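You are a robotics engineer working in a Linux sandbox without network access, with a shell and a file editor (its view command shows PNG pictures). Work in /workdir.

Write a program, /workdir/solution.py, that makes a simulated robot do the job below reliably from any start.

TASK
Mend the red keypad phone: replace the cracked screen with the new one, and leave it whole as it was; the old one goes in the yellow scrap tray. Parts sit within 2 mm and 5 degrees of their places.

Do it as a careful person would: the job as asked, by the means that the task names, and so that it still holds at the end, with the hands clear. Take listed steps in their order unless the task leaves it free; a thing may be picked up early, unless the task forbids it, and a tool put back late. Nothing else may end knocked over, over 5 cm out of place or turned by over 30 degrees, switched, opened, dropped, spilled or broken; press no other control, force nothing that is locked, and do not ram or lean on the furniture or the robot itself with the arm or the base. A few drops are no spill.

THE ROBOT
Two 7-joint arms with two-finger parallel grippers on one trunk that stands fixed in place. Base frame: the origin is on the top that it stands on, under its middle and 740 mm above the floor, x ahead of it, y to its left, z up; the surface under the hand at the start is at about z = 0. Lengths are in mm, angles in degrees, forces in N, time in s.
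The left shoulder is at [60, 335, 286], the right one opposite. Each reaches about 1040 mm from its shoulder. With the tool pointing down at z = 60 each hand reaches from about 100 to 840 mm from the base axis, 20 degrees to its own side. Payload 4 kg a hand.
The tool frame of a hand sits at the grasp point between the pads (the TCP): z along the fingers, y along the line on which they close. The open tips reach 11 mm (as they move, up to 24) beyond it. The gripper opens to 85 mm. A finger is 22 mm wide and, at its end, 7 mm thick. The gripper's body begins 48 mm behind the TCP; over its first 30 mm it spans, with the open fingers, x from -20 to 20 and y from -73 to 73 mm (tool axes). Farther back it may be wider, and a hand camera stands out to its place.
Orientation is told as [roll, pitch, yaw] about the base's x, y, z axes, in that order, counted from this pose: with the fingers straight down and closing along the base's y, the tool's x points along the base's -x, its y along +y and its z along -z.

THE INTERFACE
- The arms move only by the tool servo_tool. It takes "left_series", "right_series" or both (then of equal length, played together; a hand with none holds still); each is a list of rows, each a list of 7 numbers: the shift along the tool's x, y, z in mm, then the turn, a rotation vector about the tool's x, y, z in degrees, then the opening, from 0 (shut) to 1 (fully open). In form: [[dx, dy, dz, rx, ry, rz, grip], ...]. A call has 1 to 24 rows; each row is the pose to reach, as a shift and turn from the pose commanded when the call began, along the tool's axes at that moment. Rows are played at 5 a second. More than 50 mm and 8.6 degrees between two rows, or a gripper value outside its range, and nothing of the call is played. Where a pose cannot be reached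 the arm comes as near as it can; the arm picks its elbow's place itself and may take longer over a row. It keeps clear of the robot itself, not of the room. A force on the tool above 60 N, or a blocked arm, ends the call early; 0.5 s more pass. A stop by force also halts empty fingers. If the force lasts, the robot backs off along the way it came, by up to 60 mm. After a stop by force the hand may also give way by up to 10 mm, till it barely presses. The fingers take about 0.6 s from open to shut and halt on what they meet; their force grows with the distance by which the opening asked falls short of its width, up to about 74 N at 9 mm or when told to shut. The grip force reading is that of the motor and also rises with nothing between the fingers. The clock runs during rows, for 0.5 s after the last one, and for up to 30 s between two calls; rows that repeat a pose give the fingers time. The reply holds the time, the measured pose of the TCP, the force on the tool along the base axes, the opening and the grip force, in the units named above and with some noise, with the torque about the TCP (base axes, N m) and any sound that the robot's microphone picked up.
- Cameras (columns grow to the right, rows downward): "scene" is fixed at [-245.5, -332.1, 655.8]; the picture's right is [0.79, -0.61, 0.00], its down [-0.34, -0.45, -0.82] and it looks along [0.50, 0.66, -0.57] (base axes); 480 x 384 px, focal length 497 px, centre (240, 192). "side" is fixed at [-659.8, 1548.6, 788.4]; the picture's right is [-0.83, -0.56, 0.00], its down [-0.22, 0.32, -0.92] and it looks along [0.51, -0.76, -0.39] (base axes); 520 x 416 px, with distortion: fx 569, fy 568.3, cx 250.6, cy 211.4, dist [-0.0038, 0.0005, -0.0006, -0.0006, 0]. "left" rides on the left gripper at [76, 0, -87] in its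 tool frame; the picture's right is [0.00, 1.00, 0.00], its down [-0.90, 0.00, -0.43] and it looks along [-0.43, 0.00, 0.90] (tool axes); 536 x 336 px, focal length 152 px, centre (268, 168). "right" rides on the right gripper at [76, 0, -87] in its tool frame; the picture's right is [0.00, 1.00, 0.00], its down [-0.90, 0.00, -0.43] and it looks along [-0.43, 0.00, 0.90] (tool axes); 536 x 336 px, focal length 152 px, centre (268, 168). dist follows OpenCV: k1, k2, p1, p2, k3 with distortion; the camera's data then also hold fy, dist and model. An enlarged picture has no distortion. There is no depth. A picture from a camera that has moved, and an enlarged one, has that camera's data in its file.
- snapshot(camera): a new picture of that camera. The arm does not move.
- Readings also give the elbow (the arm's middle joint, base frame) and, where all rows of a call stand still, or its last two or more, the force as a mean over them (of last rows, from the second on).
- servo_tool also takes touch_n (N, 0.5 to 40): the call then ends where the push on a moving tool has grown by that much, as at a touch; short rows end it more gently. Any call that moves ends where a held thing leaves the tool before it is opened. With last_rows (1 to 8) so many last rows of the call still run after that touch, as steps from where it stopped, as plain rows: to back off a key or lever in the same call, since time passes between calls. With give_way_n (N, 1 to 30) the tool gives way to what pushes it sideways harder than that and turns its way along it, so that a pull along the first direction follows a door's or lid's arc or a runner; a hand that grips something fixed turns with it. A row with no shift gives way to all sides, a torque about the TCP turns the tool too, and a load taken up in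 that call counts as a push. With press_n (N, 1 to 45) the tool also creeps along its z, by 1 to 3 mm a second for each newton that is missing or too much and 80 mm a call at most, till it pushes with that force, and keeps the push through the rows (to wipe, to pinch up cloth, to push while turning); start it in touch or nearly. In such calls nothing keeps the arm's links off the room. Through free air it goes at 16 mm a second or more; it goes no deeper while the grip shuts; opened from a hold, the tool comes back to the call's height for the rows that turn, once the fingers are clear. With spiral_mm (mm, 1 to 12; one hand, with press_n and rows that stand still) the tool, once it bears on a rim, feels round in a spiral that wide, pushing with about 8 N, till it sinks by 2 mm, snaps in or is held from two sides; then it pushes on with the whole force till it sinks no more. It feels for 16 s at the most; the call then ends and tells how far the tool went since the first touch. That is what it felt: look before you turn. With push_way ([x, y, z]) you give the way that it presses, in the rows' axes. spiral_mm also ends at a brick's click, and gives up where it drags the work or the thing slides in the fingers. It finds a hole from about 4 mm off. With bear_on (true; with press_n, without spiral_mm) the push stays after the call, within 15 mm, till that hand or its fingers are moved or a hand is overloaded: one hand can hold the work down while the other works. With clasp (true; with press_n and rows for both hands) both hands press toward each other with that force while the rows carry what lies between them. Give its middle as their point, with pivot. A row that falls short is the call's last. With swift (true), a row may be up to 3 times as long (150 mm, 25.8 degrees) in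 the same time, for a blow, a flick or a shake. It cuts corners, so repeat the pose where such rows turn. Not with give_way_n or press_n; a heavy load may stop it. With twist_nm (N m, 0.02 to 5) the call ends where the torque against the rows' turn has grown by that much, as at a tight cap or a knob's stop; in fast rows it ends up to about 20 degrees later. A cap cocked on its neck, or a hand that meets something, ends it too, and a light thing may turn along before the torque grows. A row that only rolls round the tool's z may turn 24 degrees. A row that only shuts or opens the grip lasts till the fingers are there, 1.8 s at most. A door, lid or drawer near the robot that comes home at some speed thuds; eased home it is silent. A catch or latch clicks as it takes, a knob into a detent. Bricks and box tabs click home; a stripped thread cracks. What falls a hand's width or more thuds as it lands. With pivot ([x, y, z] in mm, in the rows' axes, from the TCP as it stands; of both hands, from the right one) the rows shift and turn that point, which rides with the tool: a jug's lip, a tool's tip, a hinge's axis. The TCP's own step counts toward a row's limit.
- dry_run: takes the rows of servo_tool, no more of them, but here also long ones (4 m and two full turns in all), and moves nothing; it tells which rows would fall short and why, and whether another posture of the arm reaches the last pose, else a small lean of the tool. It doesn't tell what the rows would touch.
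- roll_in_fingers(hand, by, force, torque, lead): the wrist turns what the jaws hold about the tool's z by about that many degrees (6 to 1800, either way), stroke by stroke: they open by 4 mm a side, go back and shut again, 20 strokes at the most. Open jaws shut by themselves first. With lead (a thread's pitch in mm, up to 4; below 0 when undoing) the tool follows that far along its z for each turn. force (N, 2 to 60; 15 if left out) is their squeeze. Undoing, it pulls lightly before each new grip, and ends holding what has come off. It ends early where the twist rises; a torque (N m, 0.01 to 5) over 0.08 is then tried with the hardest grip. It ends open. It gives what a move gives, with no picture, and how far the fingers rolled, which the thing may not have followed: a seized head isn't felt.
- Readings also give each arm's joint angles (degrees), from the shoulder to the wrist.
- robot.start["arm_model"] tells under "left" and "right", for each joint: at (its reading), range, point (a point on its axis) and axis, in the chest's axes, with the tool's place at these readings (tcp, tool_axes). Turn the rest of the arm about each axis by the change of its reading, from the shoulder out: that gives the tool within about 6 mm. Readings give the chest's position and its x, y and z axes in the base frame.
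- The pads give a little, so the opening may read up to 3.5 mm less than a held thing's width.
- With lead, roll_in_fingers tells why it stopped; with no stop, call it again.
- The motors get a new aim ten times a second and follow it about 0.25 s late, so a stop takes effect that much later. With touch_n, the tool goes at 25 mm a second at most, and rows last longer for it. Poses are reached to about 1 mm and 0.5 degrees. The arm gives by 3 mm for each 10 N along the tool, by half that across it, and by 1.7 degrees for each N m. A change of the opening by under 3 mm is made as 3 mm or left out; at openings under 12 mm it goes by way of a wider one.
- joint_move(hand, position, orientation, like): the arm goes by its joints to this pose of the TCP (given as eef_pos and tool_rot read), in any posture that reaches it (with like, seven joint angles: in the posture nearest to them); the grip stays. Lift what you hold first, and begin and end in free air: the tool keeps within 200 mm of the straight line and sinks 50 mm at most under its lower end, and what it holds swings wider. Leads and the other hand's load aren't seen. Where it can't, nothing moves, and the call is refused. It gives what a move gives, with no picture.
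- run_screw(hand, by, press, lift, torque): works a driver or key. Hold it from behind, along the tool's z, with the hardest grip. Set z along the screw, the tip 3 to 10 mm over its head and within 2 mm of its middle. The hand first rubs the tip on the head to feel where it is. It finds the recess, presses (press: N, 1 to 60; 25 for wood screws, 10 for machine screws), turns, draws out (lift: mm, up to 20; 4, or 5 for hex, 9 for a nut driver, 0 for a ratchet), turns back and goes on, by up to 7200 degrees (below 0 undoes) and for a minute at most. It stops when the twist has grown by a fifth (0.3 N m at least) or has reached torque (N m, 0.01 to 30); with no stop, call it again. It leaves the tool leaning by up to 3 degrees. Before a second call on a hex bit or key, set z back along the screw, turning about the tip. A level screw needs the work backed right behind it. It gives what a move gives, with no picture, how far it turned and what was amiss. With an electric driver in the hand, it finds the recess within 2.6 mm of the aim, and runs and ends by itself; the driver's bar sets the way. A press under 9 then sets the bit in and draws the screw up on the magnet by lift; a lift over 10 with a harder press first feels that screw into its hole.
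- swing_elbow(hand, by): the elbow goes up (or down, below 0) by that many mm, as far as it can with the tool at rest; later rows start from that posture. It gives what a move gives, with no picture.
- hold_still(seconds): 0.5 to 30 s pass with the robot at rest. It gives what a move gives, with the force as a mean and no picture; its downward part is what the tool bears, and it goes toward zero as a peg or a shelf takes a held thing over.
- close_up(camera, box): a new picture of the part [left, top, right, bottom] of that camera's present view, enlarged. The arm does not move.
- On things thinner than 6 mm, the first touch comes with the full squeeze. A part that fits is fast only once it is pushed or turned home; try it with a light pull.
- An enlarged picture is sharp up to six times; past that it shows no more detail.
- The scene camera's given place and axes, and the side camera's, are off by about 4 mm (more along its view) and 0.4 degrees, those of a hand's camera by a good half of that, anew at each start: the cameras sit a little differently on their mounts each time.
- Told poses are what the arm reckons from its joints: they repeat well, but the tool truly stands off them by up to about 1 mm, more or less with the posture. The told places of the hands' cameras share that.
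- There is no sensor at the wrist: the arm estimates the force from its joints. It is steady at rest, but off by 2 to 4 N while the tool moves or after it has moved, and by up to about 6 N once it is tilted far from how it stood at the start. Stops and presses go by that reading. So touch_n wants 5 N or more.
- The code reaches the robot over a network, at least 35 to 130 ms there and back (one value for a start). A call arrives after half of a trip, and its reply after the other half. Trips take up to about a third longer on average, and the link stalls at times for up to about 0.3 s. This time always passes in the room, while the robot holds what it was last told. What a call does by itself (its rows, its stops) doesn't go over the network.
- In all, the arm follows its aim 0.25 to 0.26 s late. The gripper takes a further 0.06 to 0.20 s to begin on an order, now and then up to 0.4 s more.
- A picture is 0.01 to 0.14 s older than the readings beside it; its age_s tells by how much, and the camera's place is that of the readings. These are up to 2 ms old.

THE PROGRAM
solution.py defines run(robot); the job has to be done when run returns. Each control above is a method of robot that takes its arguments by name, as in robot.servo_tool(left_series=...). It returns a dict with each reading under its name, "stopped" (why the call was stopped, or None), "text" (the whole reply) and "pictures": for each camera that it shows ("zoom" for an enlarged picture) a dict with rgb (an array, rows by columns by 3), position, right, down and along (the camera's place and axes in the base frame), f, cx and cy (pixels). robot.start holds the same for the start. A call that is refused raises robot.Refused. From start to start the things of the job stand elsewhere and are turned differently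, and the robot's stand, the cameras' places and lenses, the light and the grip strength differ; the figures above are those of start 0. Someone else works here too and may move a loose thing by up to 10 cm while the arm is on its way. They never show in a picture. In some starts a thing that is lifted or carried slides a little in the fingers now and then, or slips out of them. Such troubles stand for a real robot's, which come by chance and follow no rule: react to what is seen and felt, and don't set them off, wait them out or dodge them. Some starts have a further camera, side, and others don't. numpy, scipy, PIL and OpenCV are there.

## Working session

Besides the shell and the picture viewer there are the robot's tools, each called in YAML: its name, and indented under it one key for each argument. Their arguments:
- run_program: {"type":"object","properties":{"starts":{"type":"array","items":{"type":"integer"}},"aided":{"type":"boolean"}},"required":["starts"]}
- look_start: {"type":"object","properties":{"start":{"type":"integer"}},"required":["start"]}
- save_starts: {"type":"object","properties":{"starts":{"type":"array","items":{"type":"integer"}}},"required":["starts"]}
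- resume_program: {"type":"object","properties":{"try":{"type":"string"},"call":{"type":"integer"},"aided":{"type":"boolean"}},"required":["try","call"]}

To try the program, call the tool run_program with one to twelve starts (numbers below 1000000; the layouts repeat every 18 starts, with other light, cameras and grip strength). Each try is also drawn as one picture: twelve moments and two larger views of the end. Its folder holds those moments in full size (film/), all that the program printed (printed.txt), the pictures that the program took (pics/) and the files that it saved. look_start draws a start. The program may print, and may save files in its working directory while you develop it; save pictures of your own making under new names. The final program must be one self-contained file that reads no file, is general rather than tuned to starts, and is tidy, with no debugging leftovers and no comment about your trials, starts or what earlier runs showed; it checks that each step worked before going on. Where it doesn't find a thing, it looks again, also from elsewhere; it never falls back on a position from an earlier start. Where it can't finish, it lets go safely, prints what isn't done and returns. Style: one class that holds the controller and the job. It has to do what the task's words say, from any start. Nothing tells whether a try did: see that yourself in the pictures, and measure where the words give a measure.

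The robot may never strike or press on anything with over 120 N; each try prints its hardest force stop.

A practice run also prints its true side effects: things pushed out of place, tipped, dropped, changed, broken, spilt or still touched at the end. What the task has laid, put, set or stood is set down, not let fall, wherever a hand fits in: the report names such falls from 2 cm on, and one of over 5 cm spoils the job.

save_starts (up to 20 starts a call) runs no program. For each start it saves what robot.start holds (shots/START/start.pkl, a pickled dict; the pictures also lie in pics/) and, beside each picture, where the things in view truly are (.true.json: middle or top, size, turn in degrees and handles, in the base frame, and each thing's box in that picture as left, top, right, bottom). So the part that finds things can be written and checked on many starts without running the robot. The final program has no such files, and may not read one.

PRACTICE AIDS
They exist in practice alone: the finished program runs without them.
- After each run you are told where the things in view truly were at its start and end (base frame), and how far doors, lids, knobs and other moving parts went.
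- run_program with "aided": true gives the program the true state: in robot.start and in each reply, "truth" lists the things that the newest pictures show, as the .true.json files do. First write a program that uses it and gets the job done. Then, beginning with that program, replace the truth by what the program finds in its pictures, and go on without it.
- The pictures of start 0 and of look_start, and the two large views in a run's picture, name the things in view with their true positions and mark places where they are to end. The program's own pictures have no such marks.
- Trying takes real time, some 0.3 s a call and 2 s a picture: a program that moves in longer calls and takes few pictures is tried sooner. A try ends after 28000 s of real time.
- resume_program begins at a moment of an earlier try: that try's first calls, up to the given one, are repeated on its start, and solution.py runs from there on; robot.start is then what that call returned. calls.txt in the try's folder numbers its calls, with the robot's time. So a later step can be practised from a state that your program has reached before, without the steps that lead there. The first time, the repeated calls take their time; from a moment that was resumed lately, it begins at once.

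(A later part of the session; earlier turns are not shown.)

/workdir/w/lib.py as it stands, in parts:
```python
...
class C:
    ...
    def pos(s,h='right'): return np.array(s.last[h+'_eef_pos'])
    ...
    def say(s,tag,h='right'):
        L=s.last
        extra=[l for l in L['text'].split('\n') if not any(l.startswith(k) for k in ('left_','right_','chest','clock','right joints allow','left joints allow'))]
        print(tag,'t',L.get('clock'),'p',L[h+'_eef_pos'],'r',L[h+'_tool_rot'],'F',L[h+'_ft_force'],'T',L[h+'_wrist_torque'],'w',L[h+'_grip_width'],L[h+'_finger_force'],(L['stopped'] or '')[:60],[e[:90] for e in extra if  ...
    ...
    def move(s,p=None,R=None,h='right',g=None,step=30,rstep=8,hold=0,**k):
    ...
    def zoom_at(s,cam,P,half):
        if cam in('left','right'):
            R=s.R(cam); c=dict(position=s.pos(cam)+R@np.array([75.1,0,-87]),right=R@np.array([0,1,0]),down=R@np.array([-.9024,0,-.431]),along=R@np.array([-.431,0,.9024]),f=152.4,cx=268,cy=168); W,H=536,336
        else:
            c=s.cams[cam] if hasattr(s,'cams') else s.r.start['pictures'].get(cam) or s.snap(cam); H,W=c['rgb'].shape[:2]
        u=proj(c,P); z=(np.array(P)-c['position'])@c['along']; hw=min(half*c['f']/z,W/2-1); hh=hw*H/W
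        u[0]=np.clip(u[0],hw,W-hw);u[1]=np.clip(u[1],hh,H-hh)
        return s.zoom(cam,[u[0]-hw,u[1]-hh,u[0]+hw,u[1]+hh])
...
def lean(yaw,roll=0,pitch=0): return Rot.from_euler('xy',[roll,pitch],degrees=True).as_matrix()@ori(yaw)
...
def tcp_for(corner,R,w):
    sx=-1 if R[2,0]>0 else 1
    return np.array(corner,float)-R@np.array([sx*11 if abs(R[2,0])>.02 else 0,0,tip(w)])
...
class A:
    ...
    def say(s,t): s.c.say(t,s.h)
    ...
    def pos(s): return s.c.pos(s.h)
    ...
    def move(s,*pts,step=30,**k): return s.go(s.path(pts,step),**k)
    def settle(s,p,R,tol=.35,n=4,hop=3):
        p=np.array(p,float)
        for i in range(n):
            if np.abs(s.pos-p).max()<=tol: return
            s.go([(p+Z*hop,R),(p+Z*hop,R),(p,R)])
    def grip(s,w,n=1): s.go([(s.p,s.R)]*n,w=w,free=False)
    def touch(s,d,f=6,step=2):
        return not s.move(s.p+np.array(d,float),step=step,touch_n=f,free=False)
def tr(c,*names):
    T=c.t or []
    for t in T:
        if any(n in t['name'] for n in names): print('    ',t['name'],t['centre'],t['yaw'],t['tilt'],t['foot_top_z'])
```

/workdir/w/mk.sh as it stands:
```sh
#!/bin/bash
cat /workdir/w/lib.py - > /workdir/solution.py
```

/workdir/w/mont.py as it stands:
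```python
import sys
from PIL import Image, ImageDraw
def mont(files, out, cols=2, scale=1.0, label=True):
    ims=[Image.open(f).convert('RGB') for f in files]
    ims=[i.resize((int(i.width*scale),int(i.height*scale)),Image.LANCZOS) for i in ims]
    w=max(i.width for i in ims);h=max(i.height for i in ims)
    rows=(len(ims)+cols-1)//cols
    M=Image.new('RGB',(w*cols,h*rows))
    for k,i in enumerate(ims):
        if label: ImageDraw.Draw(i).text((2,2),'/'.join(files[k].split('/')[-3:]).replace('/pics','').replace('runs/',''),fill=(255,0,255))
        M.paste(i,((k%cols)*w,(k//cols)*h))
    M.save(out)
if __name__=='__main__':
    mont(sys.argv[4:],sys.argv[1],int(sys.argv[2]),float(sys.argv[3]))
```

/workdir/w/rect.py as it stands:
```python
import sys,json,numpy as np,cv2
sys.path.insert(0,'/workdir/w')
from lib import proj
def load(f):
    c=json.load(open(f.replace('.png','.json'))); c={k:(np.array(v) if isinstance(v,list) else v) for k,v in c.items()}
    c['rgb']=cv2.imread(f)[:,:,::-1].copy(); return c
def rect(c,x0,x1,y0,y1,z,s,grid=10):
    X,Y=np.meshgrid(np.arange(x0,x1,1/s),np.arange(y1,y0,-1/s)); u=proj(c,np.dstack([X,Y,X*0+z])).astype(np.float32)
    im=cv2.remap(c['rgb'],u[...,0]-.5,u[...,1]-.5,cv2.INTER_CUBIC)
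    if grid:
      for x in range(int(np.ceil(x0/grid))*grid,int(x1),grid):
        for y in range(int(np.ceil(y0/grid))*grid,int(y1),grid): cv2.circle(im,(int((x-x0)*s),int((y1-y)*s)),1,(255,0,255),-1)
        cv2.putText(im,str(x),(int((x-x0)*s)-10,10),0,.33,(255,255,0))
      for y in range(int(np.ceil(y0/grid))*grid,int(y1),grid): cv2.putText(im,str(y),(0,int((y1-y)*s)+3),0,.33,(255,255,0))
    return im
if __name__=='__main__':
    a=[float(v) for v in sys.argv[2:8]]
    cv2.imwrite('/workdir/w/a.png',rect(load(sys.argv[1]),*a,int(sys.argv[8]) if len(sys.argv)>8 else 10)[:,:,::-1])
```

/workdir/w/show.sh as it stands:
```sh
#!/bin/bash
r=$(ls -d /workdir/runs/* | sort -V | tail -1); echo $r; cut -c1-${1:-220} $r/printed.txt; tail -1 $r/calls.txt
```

View /workdir/w/a.png

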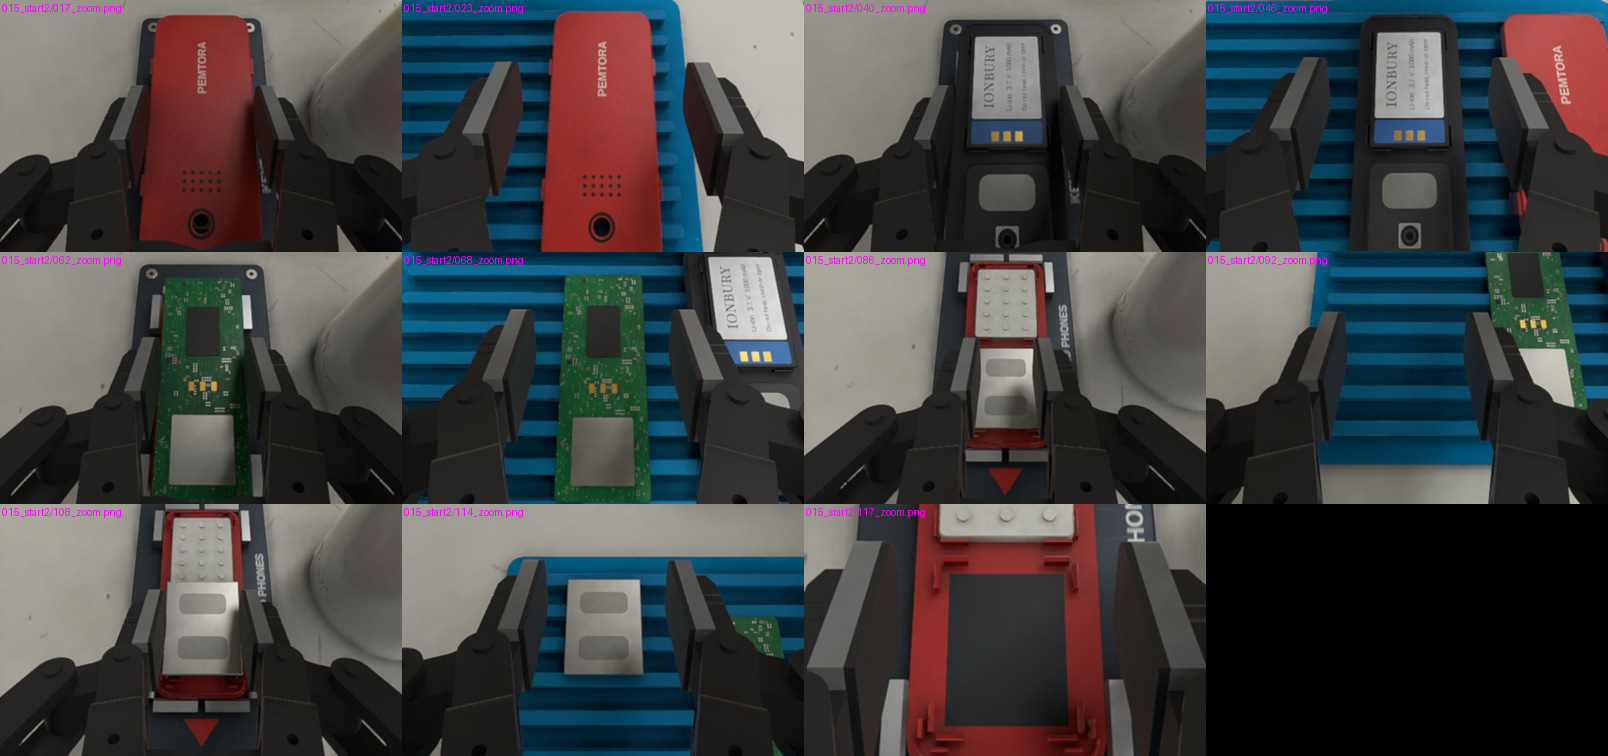

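```bash
cd /workdir; awk '$2>72 && $2<82' runs/015_start2/calls.txt; w/mk.sh <<'EOF'
def run(robot):
    c=C(robot); L=A(c,'left'); R=lean(90,-50)
    p=tcp_for([175,366,21.4],R,34)
    L.move((p+Z*10,R),w=28); L.settle(p+Z*6,R)
    zs=[]
    for i in range(3):
        L.touch(-Z*9,f=6,step=1.5); L.say('touch'); zs.append(L.pos[2]); L.move(p+Z*6)
    z0=np.mean(zs)
    for d in (0.8,1.1,1.4,1.7,2.0,2.3,2.6,3.0):
        q=np.array([p[0],p[1],z0-d])
        L.move(q+Z*4,w=41); L.settle(q,R,tol=0.25,n=8); zz=L.pos[2]
        L.grip(24); print('depth %.1f'%(z0-zz),'after %.1f'%(z0-L.pos[2]),'w',L.w,c.last['left_finger_force'],L.F)
        L.move(L.p+Z*2,L.p+Z*10,step=4); c.zoom_at('left',[175,366,25],50); tr(c,'backing','cracked'); print('    w',L.w)
        L.move(q+Z*1,step=4); L.grip(41); L.move(L.p+Z*5)
EOF
```

```text
59 73.1 s servo_tool
60 74.2 s servo_tool
61 75.4 s servo_tool
62 76.6 s servo_tool
63 77.7 s servo_tool
64 78.9 s servo_tool
65 79.6 s servo_tool
66 80.8 s servo_tool
```

resume_program:
  try: "runs/015_start2"
  call: 60
  aided: true

```text
start 2: the program ran to its end; ended at 168 s after 92 calls; force stops 0; side effects: none; picture: runs/016_start2/film.png
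truly, at the start (base frame, mm): new screen middle [213.0, 168.0, 13.0], turned -90.0 degrees; inner frame middle [175.0, 340.0, 24.0], turned -90.0 degrees; red battery cover middle [175.0, 340.0, 24.0], turned -90.0 degrees; yellow scrap tray top [80.0, 155.0, 4.0], turned -90.0 degrees; keypad phone leaflet middle [472.0, 265.0, 133.0], turned -95.0 degrees; screen rest middle [208.0, 168.0, 6.0], turned -90.0 degrees; ribbed rest middle [155.0, 540.0, 6.0], turned -90.0 degrees; yellow scrap tray middle [80.0, 155.0, 13.0], turned -90.0 degrees
truly, at the end (base frame, mm): key mat middle [175.0, 315.0, 19.0], turned -90.0 degrees; new screen middle [213.0, 168.0, 13.0], turned -90.0 degrees; backing plate middle [175.0, 366.0, 21.0], turned -90.0 degrees; red faceplate middle [175.0, 340.0, 19.0], turned -90.0 degrees; keypad board middle [190.0, 548.0, 12.0], turned -90.0 degrees; inner frame middle [124.0, 538.0, 18.0], turned -90.0 degrees; red battery cover middle [56.0, 541.0, 19.0], turned -90.0 degrees; cracked screen middle [175.0, 366.0, 18.0], turned -90.0 degrees; yellow scrap tray top [80.0, 155.0, 4.0], turned -90.0 degrees; ribbed rest middle [155.0, 540.0, 6.0], turned -90.0 degrees; screen rest middle [208.0, 168.0, 6.0], turned -90.0 degrees; yellow scrap tray middle [80.0, 155.0, 13.0], turned -90.0 degrees; keypad phone leaflet middle [472.0, 265.0, 133.0], turned -95.0 degrees
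touch t 79.8 p [175.2, 377.4, 44.8] r [0.0, 50.0, 90.1] F [-0.6, 1.0, 2.8] T [0.02, -0.21, -0.04] w 27.5 0.5 stopped in row 6 (left hand): the force on the tool changed  []
touch t 82.2 p [174.9, 376.3, 44.9] r [0.0, 50.0, 90.1] F [-2.2, 0.6, 3.6] T [0.15, -0.29, 0.3] w 27.5 0.0 stopped in row 6 (left hand): the force on the tool changed  []
touch t 84.8 p [174.6, 376.7, 44.7] r [0.0, 50.0, 90.1] F [-2.6, 1.7, 3.5] T [-0.01, -0.24, 0.22] w 27.5 0.2 stopped in row 6 (left hand): the force on the tool changed  []
depth 1.3 after 0.2 w 23.6 0.0 [1.1 1.9 2.5]
     backing plate [175.0, 366.0, 21.0] -90.0 0 [20.0, 21.0]
     cracked screen [175.0, 366.0, 18.0] -90.0 0 [16.0, 20.0]
    w 23.6
depth 1.1 after -0.1 w 23.6 0.6 [-1.1 -0.7  4.3]
     backing plate [175.0, 366.0, 21.0] -90.0 0 [20.0, 21.0]
     cracked screen [175.0, 366.0, 18.0] -90.0 0 [16.0, 20.0]
    w 23.6
depth 1.4 after 1.5 w 34.0 62.2 [-1.6  0.7  1.1]
     backing plate [175.0, 366.0, 31.0] -90.0 0 [30.0, 32.0]
     cracked screen [175.0, 366.0, 18.0] -90.0 0 [16.0, 20.0]
    w 34.0
depth 1.7 after 1.7 w 34.0 59.3 [-2.1  1.9  2.3]
     backing plate [175.0, 366.0, 31.0] -90.0 0 [30.0, 32.0]
     cracked screen [175.0, 366.0, 18.0] -90.0 0 [16.0, 20.0]
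    w 34.0
depth 1.8 after 1.8 w 34.0 60.1 [-0.4  2.5  2.3]
     backing plate [175.0, 366.0, 31.0] -90.0 0 [30.0, 32.0]
     cracked screen [175.0, 366.0, 18.0] -90.0 0 [16.0, 20.0]
    w 34.0
depth 2.1 after 2.1 w 34.0 61.0 [-1.9 -0.3  1.9]
     backing plate [175.0, 366.0, 31.0] -90.0 0 [30.0, 31.0]
     cracked screen [175.0, 366.0, 28.0] -90.0 0 [26.0, 30.0]
    w 34.0
depth 2.8 after 2.9 w 34.0 67.5 [-1.8 -0.2  1.5]
     backing plate [175.0, 366.0, 31.0] -90.0 0 [31.0, 32.0]
     cracked screen [175.0, 366.0, 29.0] -90.0 0 [27.0, 31.0]
    w 34.0
depth 2.9 after 2.9 w 34.0 66.1 [-2.1  1.2  3.2]
     backing plate [175.0, 366.0, 30.0] -90.0 0 [30.0, 31.0]
     cracked screen [175.0, 366.0, 28.0] -90.0 0 [26.0, 30.0]
    w 34.0
```

```bash
cd /workdir; w/show.sh | sed 's/ T \[[^]]*\]//' | head -12
```

```text
/workdir/runs/016_start2
touch t 79.8 p [175.2, 377.4, 44.8] r [0.0, 50.0, 90.1] F [-0.6, 1.0, 2.8] w 27.5 0.5 stopped in row 6 (left hand): the force on the tool changed  []
touch t 82.2 p [174.9, 376.3, 44.9] r [0.0, 50.0, 90.1] F [-2.2, 0.6, 3.6] w 27.5 0.0 stopped in row 6 (left hand): the force on the tool changed  []
touch t 84.8 p [174.6, 376.7, 44.7] r [0.0, 50.0, 90.1] F [-2.6, 1.7, 3.5] w 27.5 0.2 stopped in row 6 (left hand): the force on the tool changed  []
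depth 1.3 after 0.2 w 23.6 0.0 [1.1 1.9 2.5]
     backing plate [175.0, 366.0, 21.0] -90.0 0 [20.0, 21.0]
     cracked screen [175.0, 366.0, 18.0] -90.0 0 [16.0, 20.0]
    w 23.6
depth 1.1 after -0.1 w 23.6 0.6 [-1.1 -0.7  4.3]
     backing plate [175.0, 366.0, 21.0] -90.0 0 [20.0, 21.0]
     cracked screen [175.0, 366.0, 18.0] -90.0 0 [16.0, 20.0]
    w 23.6
```

```bash
cd /workdir; python3 w/rect.py runs/015_start2/pics/117_zoom.png 143 208 330 400 20 14 5
```

```text
(no output)
```

View /workdir/w/a.png

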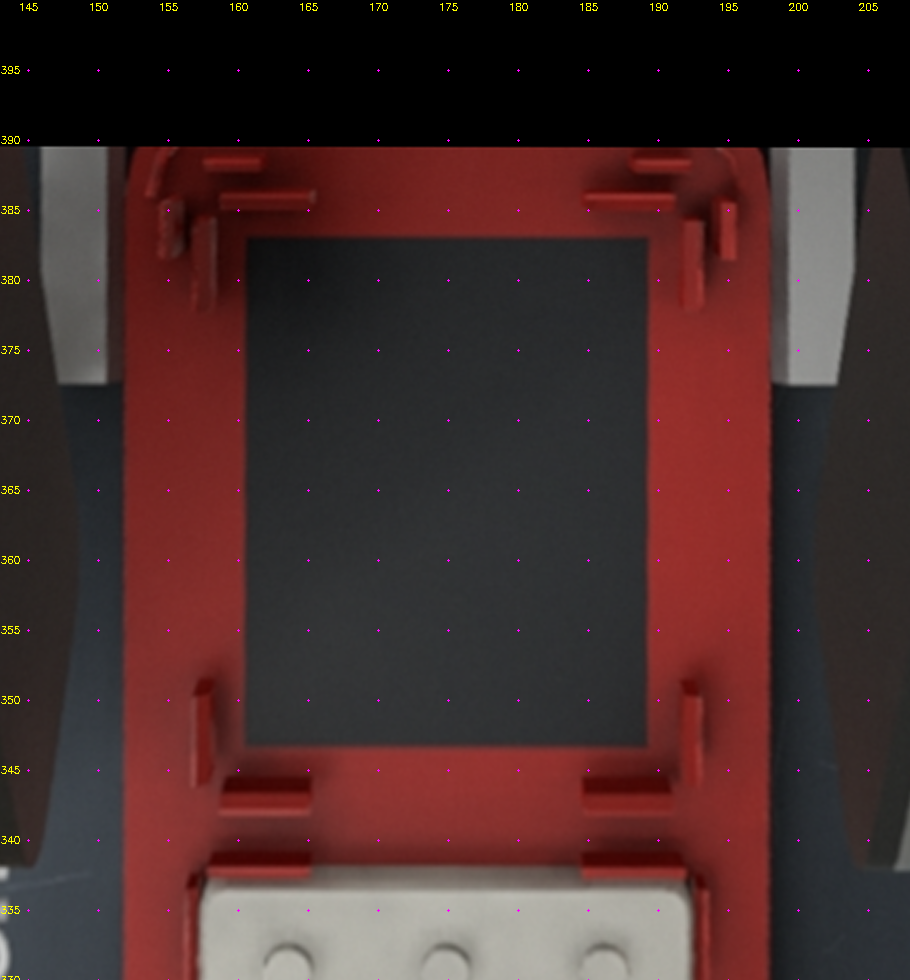

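```bash
cd /workdir; ls; ls w runs; cat w/lib.py; cat w/mk.sh w/show.sh w/last.sh; cat w/rect.py
```

```text
pics
runs
shots
solution.py
start0
w
runs:
002_start0
003_start1
004_start1
005_start1
006_start13
007_start4
008_start4
009_start4
010_start4
011_start4
012_start4
013_start2
014_start2
014_start5
015_start2
016_start2

w:
a.png
b.png
c.png
kin.py
last.sh
lib.py
mk.sh
mont.py
rect.py
show.sh
import numpy as np, cv2, json
from PIL import Image
from scipy.spatial.transform import Rotation as Rot
R0=np.diag([-1.,1,-1])
def ori(yaw=0,roll=0,pitch=0):
    return Rot.from_euler('xyz',[roll,pitch,yaw],degrees=True).as_matrix()@R0
def rpy(R):
    return Rot.from_matrix(R@R0.T).as_euler('xyz',degrees=True)
class C:
    def __init__(s,robot):
        s.r=robot; s.last=robot.start; s.grip={h:min(1,(robot.start[h+'_grip_width']-(10 if robot.start[h+'_finger_force']>5 else 0))/85) for h in ('left','right')}; s.n=0
    def pos(s,h='right'): return np.array(s.last[h+'_eef_pos'])
    def R(s,h='right'):
        r=s.last[h+'_tool_rot']; return ori(r[2],r[0],r[1])
    def say(s,tag,h='right'):
        L=s.last
        extra=[l for l in L['text'].split('\n') if not any(l.startswith(k) for k in ('left_','right_','chest','clock','right joints allow','left joints allow'))]
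        print(tag,'t',L.get('clock'),'p',L[h+'_eef_pos'],'r',L[h+'_tool_rot'],'F',L[h+'_ft_force'],'T',L[h+'_wrist_torque'],'w',L[h+'_grip_width'],L[h+'_finger_force'],(L['stopped'] or '')[:60],[e[:90] for e in extra if not e.startswith('stopped')])
    def row(s,h,p,R,g):
        R1=s.R(h)
        return list(R1.T@(np.array(p,float)-s.pos(h)))+list(Rot.from_matrix(R1.T@R).as_rotvec(degrees=True))+[g]
    def servo(s,h,rows,**k):
        rows=[[float(x) for x in r] for r in rows]
        s.last=s.r.servo_tool(**{h+'_series':rows},**k); s.grip[h]=rows[-1][6]; return s.last
    def move(s,p=None,R=None,h='right',g=None,step=30,rstep=8,hold=0,**k):
        p=s.pos(h) if p is None else p
        R=s.R(h) if R is None else R
        g=s.grip[h] if g is None else g
        while True:
            d=np.array(s.row(h,p,R,g)[:6])
            n=max(1,int(np.ceil(max(np.linalg.norm(d[:3])/step,np.linalg.norm(d[3:])/rstep))))
            m=min(n,24-hold)
            rows=[list(d*(i+1)/n)+[g] for i in range(m)]
            if m==n: rows+= [rows[-1]]*hold
            s.servo(h,rows,**k)
            if m==n or s.last['stopped']: return s.last
            if np.linalg.norm(np.array(s.row(h,p,R,g)[:6])-d)<2: return s.last
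    def rel(s,d,h='right',**k):
        return s.move(s.pos(h)+np.array(d),None,h,**k)
    def setgrip(s,w,h='right',n=3):
        return s.servo(h,[[0,0,0,0,0,0,max(0,min(1,w/85))]]*n)
    def dry(s,p,R,h='right',g=None):
        r=s.r.dry_run(**{h+'_series':[[float(x) for x in s.row(h,p,R,s.grip[h] if g is None else g)]]})
        return r['text']
    def jm(s,p,R,h='right',**k):
        s.last=s.r.joint_move(hand=h,position=[float(x) for x in p],orientation=[float(x) for x in rpy(R)],**k); return s.last
    def snap(s,cam):
        r=s.r.snapshot(camera=cam); s.t=r.get('truth'); return r['pictures'][cam]
    def zoom(s,cam,box):
        r=s.r.close_up(camera=cam,box=[int(round(b)) for b in box]); s.t=r.get('truth'); return r['pictures']['zoom']
    def zoom_at(s,cam,P,half):
        if cam in('left','right'):
            R=s.R(cam); c=dict(position=s.pos(cam)+R@np.array([75.1,0,-87]),right=R@np.array([0,1,0]),down=R@np.array([-.9024,0,-.431]),along=R@np.array([-.431,0,.9024]),f=152.4,cx=268,cy=168); W,H=536,336
        else:
            c=s.cams[cam] if hasattr(s,'cams') else s.r.start['pictures'].get(cam) or s.snap(cam); H,W=c['rgb'].shape[:2]
        u=proj(c,P); z=(np.array(P)-c['position'])@c['along']; hw=min(half*c['f']/z,W/2-1); hh=hw*H/W
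        u[0]=np.clip(u[0],hw,W-hw);u[1]=np.clip(u[1],hh,H-hh)
        return s.zoom(cam,[u[0]-hw,u[1]-hh,u[0]+hw,u[1]+hh])
    def truth(s):
        T=s.t if getattr(s,'t',None) else s.last.get('truth',[])
        for t in T:
            if t['name'] not in('keypad phone leaflet','ribbed rest','yellow scrap tray','screen rest','red faceplate'): print('    ',t['name'],t['centre'],t['size'],t['yaw'],t['tilt'],t['foot_top_z'])
def proj(c,P):
    d=np.array(P,float)-c['position']
    z=d@np.array(c['along'])
    return np.stack([c['cx']+c['f']*(d@np.array(c['right']))/z,c['cy']+c['f']*(d@np.array(c['down']))/z],-1)
def lean(yaw,roll=0,pitch=0): return Rot.from_euler('xy',[roll,pitch],degrees=True).as_matrix()@ori(yaw)
def tip(w): return 11+np.sqrt(57.5**2-(37-(85-w)/2)**2)-44
def tcp_for(corner,R,w):
    sx=-1 if R[2,0]>0 else 1
    return np.array(corner,float)-R@np.array([sx*11 if abs(R[2,0])>.02 else 0,0,tip(w)])
def fine(c,p,R,h='right',n=2,**k):
    c.move(p,R,h,**k)
    for i in range(n):
        if c.last['stopped'] or np.linalg.norm(c.pos(h)-p)<0.25: break
        c.move(p,R,h)
np.set_printoptions(precision=2,suppress=True,linewidth=200)
Z=np.array([0,0,1.])
class A:
    def __init__(s,c,h): s.c=c; s.h=h; s.sync()
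    def sync(s): s.p=s.c.pos(s.h); s.R=s.c.R(s.h)
    def say(s,t): s.c.say(t,s.h)
    @property
    def pos(s): return s.c.pos(s.h)
    @property
    def F(s): return np.array(s.c.last[s.h+'_ft_force'])
    @property
    def w(s): return s.c.last[s.h+'_grip_width']
    def go(s,poses,w=None,free=True,**k):
        g=s.c.grip[s.h] if w is None else w/85
        while poses:
            part,poses=poses[:24],poses[24:]
            rows=[list(s.R.T@(np.array(p)-s.p))+list(Rot.from_matrix(s.R.T@R).as_rotvec(degrees=True))+[max(g,0)] for p,R in part]
            r=s.c.servo(s.h,rows,**k); s.p,s.R=np.array(part[-1][0],float),part[-1][1]
            if r['stopped'] or 'out of reach' in r['text']:
                if 'out of reach' in r['text'] or 'changed by' not in r['stopped']: s.say('!!')
                s.sync(); return False
        if free:
            s.p=s.p+.4*(s.pos-s.p); s.R=Rot.from_rotvec(.4*Rot.from_matrix(s.c.R(s.h)@s.R.T).as_rotvec()).as_matrix()@s.R
        return True
    def path(s,pts,step=30):
        out=[];p0,R0=s.p,s.R
        for q in pts:
            p,R=(np.array(q[0],float),q[1]) if isinstance(q,tuple) else (np.array(q,float),R0)
            rv=Rot.from_matrix(R@R0.T).as_rotvec()
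            n=max(1,int(np.ceil(max(np.linalg.norm(p-p0)/step,np.degrees(np.linalg.norm(rv))/8))))
            out+=[(p0+(p-p0)*(i+1)/n,Rot.from_rotvec(rv*(i+1)/n).as_matrix()@R0) for i in range(n)]; p0,R0=p,R
        return out
    def move(s,*pts,step=30,**k): return s.go(s.path(pts,step),**k)
    def settle(s,p,R,tol=.35,n=4,hop=3):
        p=np.array(p,float)
        for i in range(n):
            if np.abs(s.pos-p).max()<=tol: return
            s.go([(p+Z*hop,R),(p+Z*hop,R),(p,R)])
    def grip(s,w,n=1): s.go([(s.p,s.R)]*n,w=w,free=False)
    def touch(s,d,f=6,step=2):
        return not s.move(s.p+np.array(d,float),step=step,touch_n=f,free=False)
def tr(c,*names):
    T=c.t or []
    for t in T:
        if any(n in t['name'] for n in names): print('    ',t['name'],t['centre'],t['yaw'],t['tilt'],t['foot_top_z'])
#!/bin/bash
cat /workdir/w/lib.py - > /workdir/solution.py
#!/bin/bash
r=$(ls -d /workdir/runs/* | sort -V | tail -1); echo $r; cut -c1-${1:-220} $r/printed.txt; tail -1 $r/calls.txt
#!/bin/bash
# montage of the last run's own pictures: last.sh cols scale [first] [count]
r=$(ls -d /workdir/runs/* | sort -V | tail -1)
python3 /workdir/w/mont.py /workdir/w/a.png $1 $2 $(ls $r/pics/*.png | grep -v '/000_' | tail -n +${3:-1} | head -${4:-100})
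import sys,json,numpy as np,cv2
sys.path.insert(0,'/workdir/w')
from lib import proj
def load(f):
    c=json.load(open(f.replace('.png','.json'))); c={k:(np.array(v) if isinstance(v,list) else v) for k,v in c.items()}
    c['rgb']=cv2.imread(f)[:,:,::-1].copy(); return c
def rect(c,x0,x1,y0,y1,z,s,grid=10):
    X,Y=np.meshgrid(np.arange(x0,x1,1/s),np.arange(y1,y0,-1/s)); u=proj(c,np.dstack([X,Y,X*0+z])).astype(np.float32)
    im=cv2.remap(c['rgb'],u[...,0]-.5,u[...,1]-.5,cv2.INTER_CUBIC)
    if grid:
      for x in range(int(np.ceil(x0/grid))*grid,int(x1),grid):
        for y in range(int(np.ceil(y0/grid))*grid,int(y1),grid): cv2.circle(im,(int((x-x0)*s),int((y1-y)*s)),1,(255,0,255),-1)
        cv2.putText(im,str(x),(int((x-x0)*s)-10,10),0,.33,(255,255,0))
      for y in range(int(np.ceil(y0/grid))*grid,int(y1),grid): cv2.putText(im,str(y),(0,int((y1-y)*s)+3),0,.33,(255,255,0))
    return im
if __name__=='__main__':
    a=[float(v) for v in sys.argv[2:8]]
    cv2.imwrite('/workdir/w/a.png',rect(load(sys.argv[1]),*a,int(sys.argv[8]) if len(sys.argv)>8 else 10)[:,:,::-1])
```

```bash
cd /workdir; sed -n '/^def run/,$p' solution.py; cat w/kin.py; ls runs/015_start2; tail -30 runs/015_start2/calls.txt
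```

```text
def run(robot):
    c=C(robot); L=A(c,'left'); R=lean(90,-50)
    p=tcp_for([175,366,21.4],R,34)
    L.move((p+Z*10,R),w=28); L.settle(p+Z*6,R)
    zs=[]
    for i in range(3):
        L.touch(-Z*9,f=6,step=1.5); L.say('touch'); zs.append(L.pos[2]); L.move(p+Z*6)
    z0=np.mean(zs)
    for d in (0.8,1.1,1.4,1.7,2.0,2.3,2.6,3.0):
        q=np.array([p[0],p[1],z0-d])
        L.move(q+Z*4,w=41); L.settle(q,R,tol=0.25,n=8); zz=L.pos[2]
        L.grip(24); print('depth %.1f'%(z0-zz),'after %.1f'%(z0-L.pos[2]),'w',L.w,c.last['left_finger_force'],L.F)
        L.move(L.p+Z*2,L.p+Z*10,step=4); c.zoom_at('left',[175,366,25],50); tr(c,'backing','cracked'); print('    w',L.w)
        L.move(q+Z*1,step=4); L.grip(41); L.move(L.p+Z*5)
import pickle, numpy as np, sys
sys.path.insert(0,'/workdir/w')
from lib import *
from scipy.optimize import least_squares
S=pickle.load(open('/workdir/shots/0/start.pkl','rb'))
def fk(h,q):
    M=S['arm_model'][h]; R=np.eye(3); t=np.zeros(3); pts=[]
    for i in range(7):
        p=np.array(M['point'][i]); a=np.array(M['axis'][i]); a/=np.linalg.norm(a)
        pts.append(R@p+t+[0,0,285.8])
        Ri=Rot.from_rotvec(a*np.radians(q[i]-M['at'][i])).as_matrix()
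        t=t+R@(p-Ri@p); R=R@Ri
    return R@np.array(M['tcp'])+t+[0,0,285.8], R@np.array(M['tool_axes']).T, np.array(pts)
def ik(h,p,R,q0,j3=None):
    def f(q):
        P,Q,_=fk(h,q); e=np.r_[P-p,Rot.from_matrix(Q@R.T).as_rotvec(degrees=True)*3]
        return np.r_[e,(q[2]-j3) if j3 is not None else 0]
    r=least_squares(f,q0); return r.x,np.linalg.norm(r.fun)
if __name__=='__main__':
    np.set_printoptions(precision=0,suppress=True,linewidth=150)
    for nm,cn,w in (('cover',[175,340,27],48),('screen',[175,366,17],34),('rest55',[55,540,15],48),('rest250',[250,500,12],34)):
      for th in (45,):
        R=lean(90,-th); p=tcp_for(cn,R,w); print(nm,th,p)
        for j3 in (-60,-40,-20,0,20,40,60):
            q,e=ik('left',p,R,[-60-j3*0.5,30,j3,130,0,60,-170],j3); print('   ',q,round(e,1),fk('left',q)[2][3])
calls.txt
film
film.png
pics
printed.txt
solution.py
69 83.5 s servo_tool
70 84.3 s servo_tool
71 85.4 s servo_tool
72 85.5 s close_up
73 89.5 s servo_tool
74 91.0 s servo_tool
75 92.0 s servo_tool
76 93.0 s servo_tool
77 93.0 s close_up
78 95.6 s servo_tool
79 96.4 s servo_tool
80 97.5 s servo_tool
81 98.7 s servo_tool
82 99.8 s servo_tool
83 101.0 s servo_tool
84 102.2 s servo_tool
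85 102.9 s servo_tool
86 104.1 s servo_tool
87 104.8 s servo_tool
88 105.6 s servo_tool
89 106.8 s servo_tool
90 106.8 s close_up
91 110.0 s servo_tool
92 111.6 s servo_tool
93 112.6 s servo_tool
94 113.5 s servo_tool
95 113.6 s close_up
96 115.6 s servo_tool
97 116.5 s servo_tool
98 116.5 s close_up
```

```bash
cd /workdir; sed -n '/^def run/,$p' runs/015_start2/solution.py; cat runs/015_start2/printed.txt | cut -c1-200 | head -120; cat runs/015_start2/calls.txt | tr '\n' ';'
```

```text
def run(robot):
    c=C(robot); L=A(c,'left'); R=lean(90,-50)
    L.move(([400,620,300],ori(0)),([250,560,200],lean(70,-30)),([200,480,100],R),[175,370,90],w=56)
    def pull(name,y,z,w,px,py,pz,op=8):
        p=tcp_for([175,y,z],R,w)
        L.move((p+Z*20,R),w=w+op); L.settle(p+Z*20,R)
        L.move(p+Z*3,step=8); L.move(p); L.settle(p,R); L.say(name+' at')
        L.grip(w-11); L.say('grip')
        F0=L.F; z0=L.pos[2]; Fs=[]
        for i in range(12):
            L.move(L.p+Z*1.5,free=False); Fs.append((L.F-F0)[2])
            if 'heard' in c.last['text']: L.say('heard')
            if L.pos[2]>z0+2: break
        print('   pull',np.array(Fs)); L.sync()
        L.move(p+Z*25,step=8); L.say('up'); c.zoom_at('left',[175,y,z+25],90); tr(c,name)
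        q=tcp_for([px,py,pz],R,w)
        L.move([175,q[1],p[2]+25],[q[0],q[1],p[2]+25],q+Z*6,step=20); L.touch(-Z*10); L.say('set')
        L.grip(w+8); L.move(L.p+Z*40); c.zoom_at('left',[px,py,pz],90); tr(c,name)
        L.move([175,q[1],L.p[2]],[175,400,80])
    pull('cover',340,27,48,55,540,21)
    pull('frame',335,19.5,48,125,535,13.5)
    pull('board',340,19.5,39,190,547,9)
    pull('plate',366,20.2,34,250,577,11)
    pull('cracked',366,17.5,34,250,502,11.5)
    L.move([175,380,80]); c.zoom_at('left',[175,360,17],50)
cover at t 13.4 p [175.3, 349.4, 49.1] r [0.3, 50.0, 90.2] F [-1.4, 0.5, 2.9] T [0.11, -0.26, 0.16] w 56.3 0.0  []
grip t 14.6 p [175.3, 349.5, 49.2] r [0.3, 49.9, 90.3] F [-0.8, 0.5, 3.1] T [0.14, -0.24, 0.14] w 48.1 69.7  []
heard t 16.3 p [175.0, 349.1, 52.4] r [0.3, 50.0, 90.3] F [-1.2, 2.5, 1.3] T [-0.29, -0.2, 0.14] w 48.1 70.3  ['heard: pop']
   pull [-3.9 -1.8]
up t 17.4 p [175.0, 349.2, 73.9] r [0.3, 49.9, 90.2] F [-0.3, 0.4, 0.8] T [-0.07, -0.11, 0.05] w 48.1 70.0  []
     red battery cover [175.0, 340.0, 49.0] -90.0 0 [42.0, 57.0]
set t 23.5 p [55.6, 551.0, 43.6] r [0.1, 50.0, 89.7] F [0.2, 0.7, 2.5] T [0.0, -0.03, -0.04] w 48.1 70.2 stopped in row 5 (left hand): the force on the tool changed  []
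     red battery cover [56.0, 541.0, 19.0] -90.0 0 [11.0, 26.0]
frame at t 34.3 p [175.3, 344.6, 41.4] r [0.0, 50.0, 89.7] F [-2.3, -0.3, 0.6] T [-0.03, -0.34, 0.2] w 56.9 0.2  []
grip t 35.5 p [175.2, 344.8, 41.4] r [0.0, 50.0, 89.7] F [-2.5, 0.1, 0.6] T [-0.1, -0.3, 0.18] w 48.1 74.1  []
heard t 39.3 p [175.1, 345.6, 46.8] r [0.0, 50.0, 89.7] F [-2.2, 1.4, 2.7] T [0.12, -0.36, 0.17] w 48.1 73.2  ['heard: pop']
   pull [ -7.7 -12.8 -18.2   2.1]
up t 41.2 p [174.9, 344.3, 66.9] r [0.0, 50.0, 89.7] F [-0.8, 1.3, -2.1] T [-0.41, -0.21, 0.03] w 48.1 73.8  []
     inner frame [175.0, 339.0, 49.0] -90.0 0 [42.0, 57.0]
set t 46.8 p [124.5, 543.2, 36.0] r [0.0, 50.0, 89.7] F [-1.0, 0.1, 3.1] T [0.16, -0.04, 0.05] w 48.1 74.1 stopped in row 5 (left hand): the force on the tool changed  []
     inner frame [124.0, 538.0, 18.0] -90.0 0 [11.0, 25.0]
board at t 58.2 p [175.1, 350.6, 42.7] r [0.0, 50.0, 90.1] F [-1.2, 1.2, 2.5] T [0.13, -0.27, 0.17] w 46.8 0.1  []
grip t 59.4 p [175.2, 350.6, 42.8] r [-0.1, 50.0, 90.1] F [-1.7, 0.9, 2.6] T [0.07, -0.34, 0.3] w 38.9 72.3  []
heard t 61.6 p [175.4, 350.0, 47.2] r [0.0, 50.1, 90.1] F [-3.2, -1.1, 1.3] T [0.06, -0.43, 0.37] w 38.9 71.5  ['heard: pop']
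   pull [ -3.9 -12.   -1.3]
up t 62.8 p [174.1, 350.6, 67.8] r [0.0, 50.0, 90.1] F [-2.3, 0.9, 1.1] T [-0.1, -0.31, 0.11] w 38.9 72.2  []
     keypad board [174.0, 340.0, 48.0] -90.0 0 [46.0, 49.0]
set t 67.9 p [189.8, 558.2, 32.2] r [0.0, 50.1, 90.1] F [-2.5, 0.8, 1.3] T [-0.16, -0.31, 0.24] w 38.9 71.5 stopped in row 5 (left hand): the force on the tool changed  []
     keypad board [190.0, 548.0, 12.0] -90.0 0 [11.0, 14.0]
plate at t 80.8 p [175.0, 376.9, 43.6] r [0.0, 50.0, 90.1] F [-0.2, 1.0, 0.7] T [-0.15, -0.11, -0.06] w 42.5 0.1  []
grip t 82.0 p [174.7, 376.9, 44.7] r [0.0, 50.2, 90.1] F [-1.1, 1.8, 4.2] T [-0.18, -0.1, -0.04] w 23.6 1.1  []
   pull [-2.6 -3.9 -4.2]
up t 85.4 p [174.5, 376.9, 68.3] r [0.0, 50.0, 90.1] F [0.0, 1.9, 1.3] T [-0.24, -0.08, -0.13] w 23.6 0.0  []
     backing plate [175.0, 366.0, 21.0] -90.0 0 [20.0, 21.0]
     red faceplate [175.0, 340.0, 19.0] -90.0 0 [14.0, 23.0]
set t 91.0 p [251.1, 587.9, 30.8] r [0.0, 50.0, 90.0] F [-2.8, 0.6, 1.5] T [-0.11, -0.37, 0.36] w 23.6 0.0  []
cracked at t 102.9 p [175.1, 377.0, 41.0] r [0.1, 50.0, 90.0] F [-3.1, 2.2, 3.7] T [-0.02, -0.29, 0.28] w 42.5 0.0  []
grip t 104.1 p [175.1, 377.0, 41.0] r [0.1, 50.0, 90.0] F [-3.1, 2.2, 3.7] T [-0.02, -0.29, 0.28] w 34.0 68.1  []
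   pull [-1.5 -2.4]
up t 106.8 p [174.8, 376.8, 65.8] r [0.1, 49.9, 90.0] F [-1.9, 1.4, -1.8] T [-0.39, -0.21, 0.2] w 34.0 68.7  []
     cracked screen [175.0, 366.0, 43.0] -90.0 0 [41.0, 45.0]
set t 111.6 p [250.3, 513.2, 35.5] r [0.1, 50.0, 90.0] F [-2.3, 1.4, 2.1] T [-0.09, -0.25, 0.25] w 34.0 68.5 stopped in row 5 (left hand): the force on the tool changed  []
1 5.3 s servo_tool;2 6.1 s servo_tool;3 6.9 s servo_tool;4 8.0 s servo_tool;5 9.2 s servo_tool;6 10.3 s servo_tool;7 11.5 s servo_tool;8 12.6 s servo_tool;9 13.4 s servo_tool;10 14.6 s servo_tool;11 15.3 s servo_tool;12 16.3 s servo_tool;13 17.4 s servo_tool;14 17.5 s close_up;15 21.8 s servo_tool;16 23.5 s servo_tool;17 24.4 s servo_tool;18 25.4 s servo_tool;19 25.4 s close_up;20 28.0 s servo_tool;21 28.9 s servo_tool;22 30.1 s servo_tool;23 31.2 s servo_tool;24 32.4 s servo_tool;25 33.2 s servo_tool;26 34.3 s servo_tool;27 35.5 s servo_tool;28 36.2 s servo_tool;29 37.0 s servo_tool;30 37.8 s servo_tool;31 39.3 s servo_tool;32 41.2 s servo_tool;33 41.3 s close_up;34 45.1 s servo_tool;35 46.8 s servo_tool;36 47.7 s servo_tool;37 48.7 s servo_tool;38 48.8 s close_up;39 50.7 s servo_tool;40 51.7 s servo_tool;41 52.8 s servo_tool;42 54.0 s servo_tool;43 55.1 s servo_tool;44 56.3 s servo_tool;45 57.5 s servo_tool;46 58.2 s servo_tool;47 59.4 s servo_tool;48 60.1 s servo_tool;49 60.9 s servo_tool;50 61.6 s servo_tool;51 62.8 s servo_tool;52 62.8 s close_up;53 66.2 s servo_tool;54 67.9 s servo_tool;55 68.8 s servo_tool;56 69.8 s servo_tool;57 69.8 s close_up;58 71.8 s servo_tool;59 73.1 s servo_tool;60 74.2 s servo_tool;61 75.4 s servo_tool;62 76.6 s servo_tool;63 77.7 s servo_tool;64 78.9 s servo_tool;65 79.6 s servo_tool;66 80.8 s servo_tool;67 82.0 s servo_tool;68 82.7 s servo_tool;69 83.5 s servo_tool;70 84.3 s servo_tool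;71 85.4 s servo_tool;72 85.5 s close_up;73 89.5 s servo_tool;74 91.0 s servo_tool;75 92.0 s servo_tool;76 93.0 s servo_tool;77 93.0 s close_up;78 95.6 s servo_tool;79 96.4 s servo_tool;80 97.5 s servo_tool;81 98.7 s servo_tool;82 99.8 s servo_tool;83 101.0 s servo_tool;84 102.2 s servo_tool;85 102.9 s servo_tool;86 104.1 s servo_tool;87 104.8 s servo_tool;88 105.6 s servo_tool;89 106.8 s servo_tool;90 106.8 s close_up;91 110.0 s servo_tool;92 111.6 s servo_tool;93 112.6 s servo_tool;94 113.5 s servo_tool;95 113.6 s close_up;96 115.6 s servo_tool;97 116.5 s servo_tool;98 116.5 s close_up;
```

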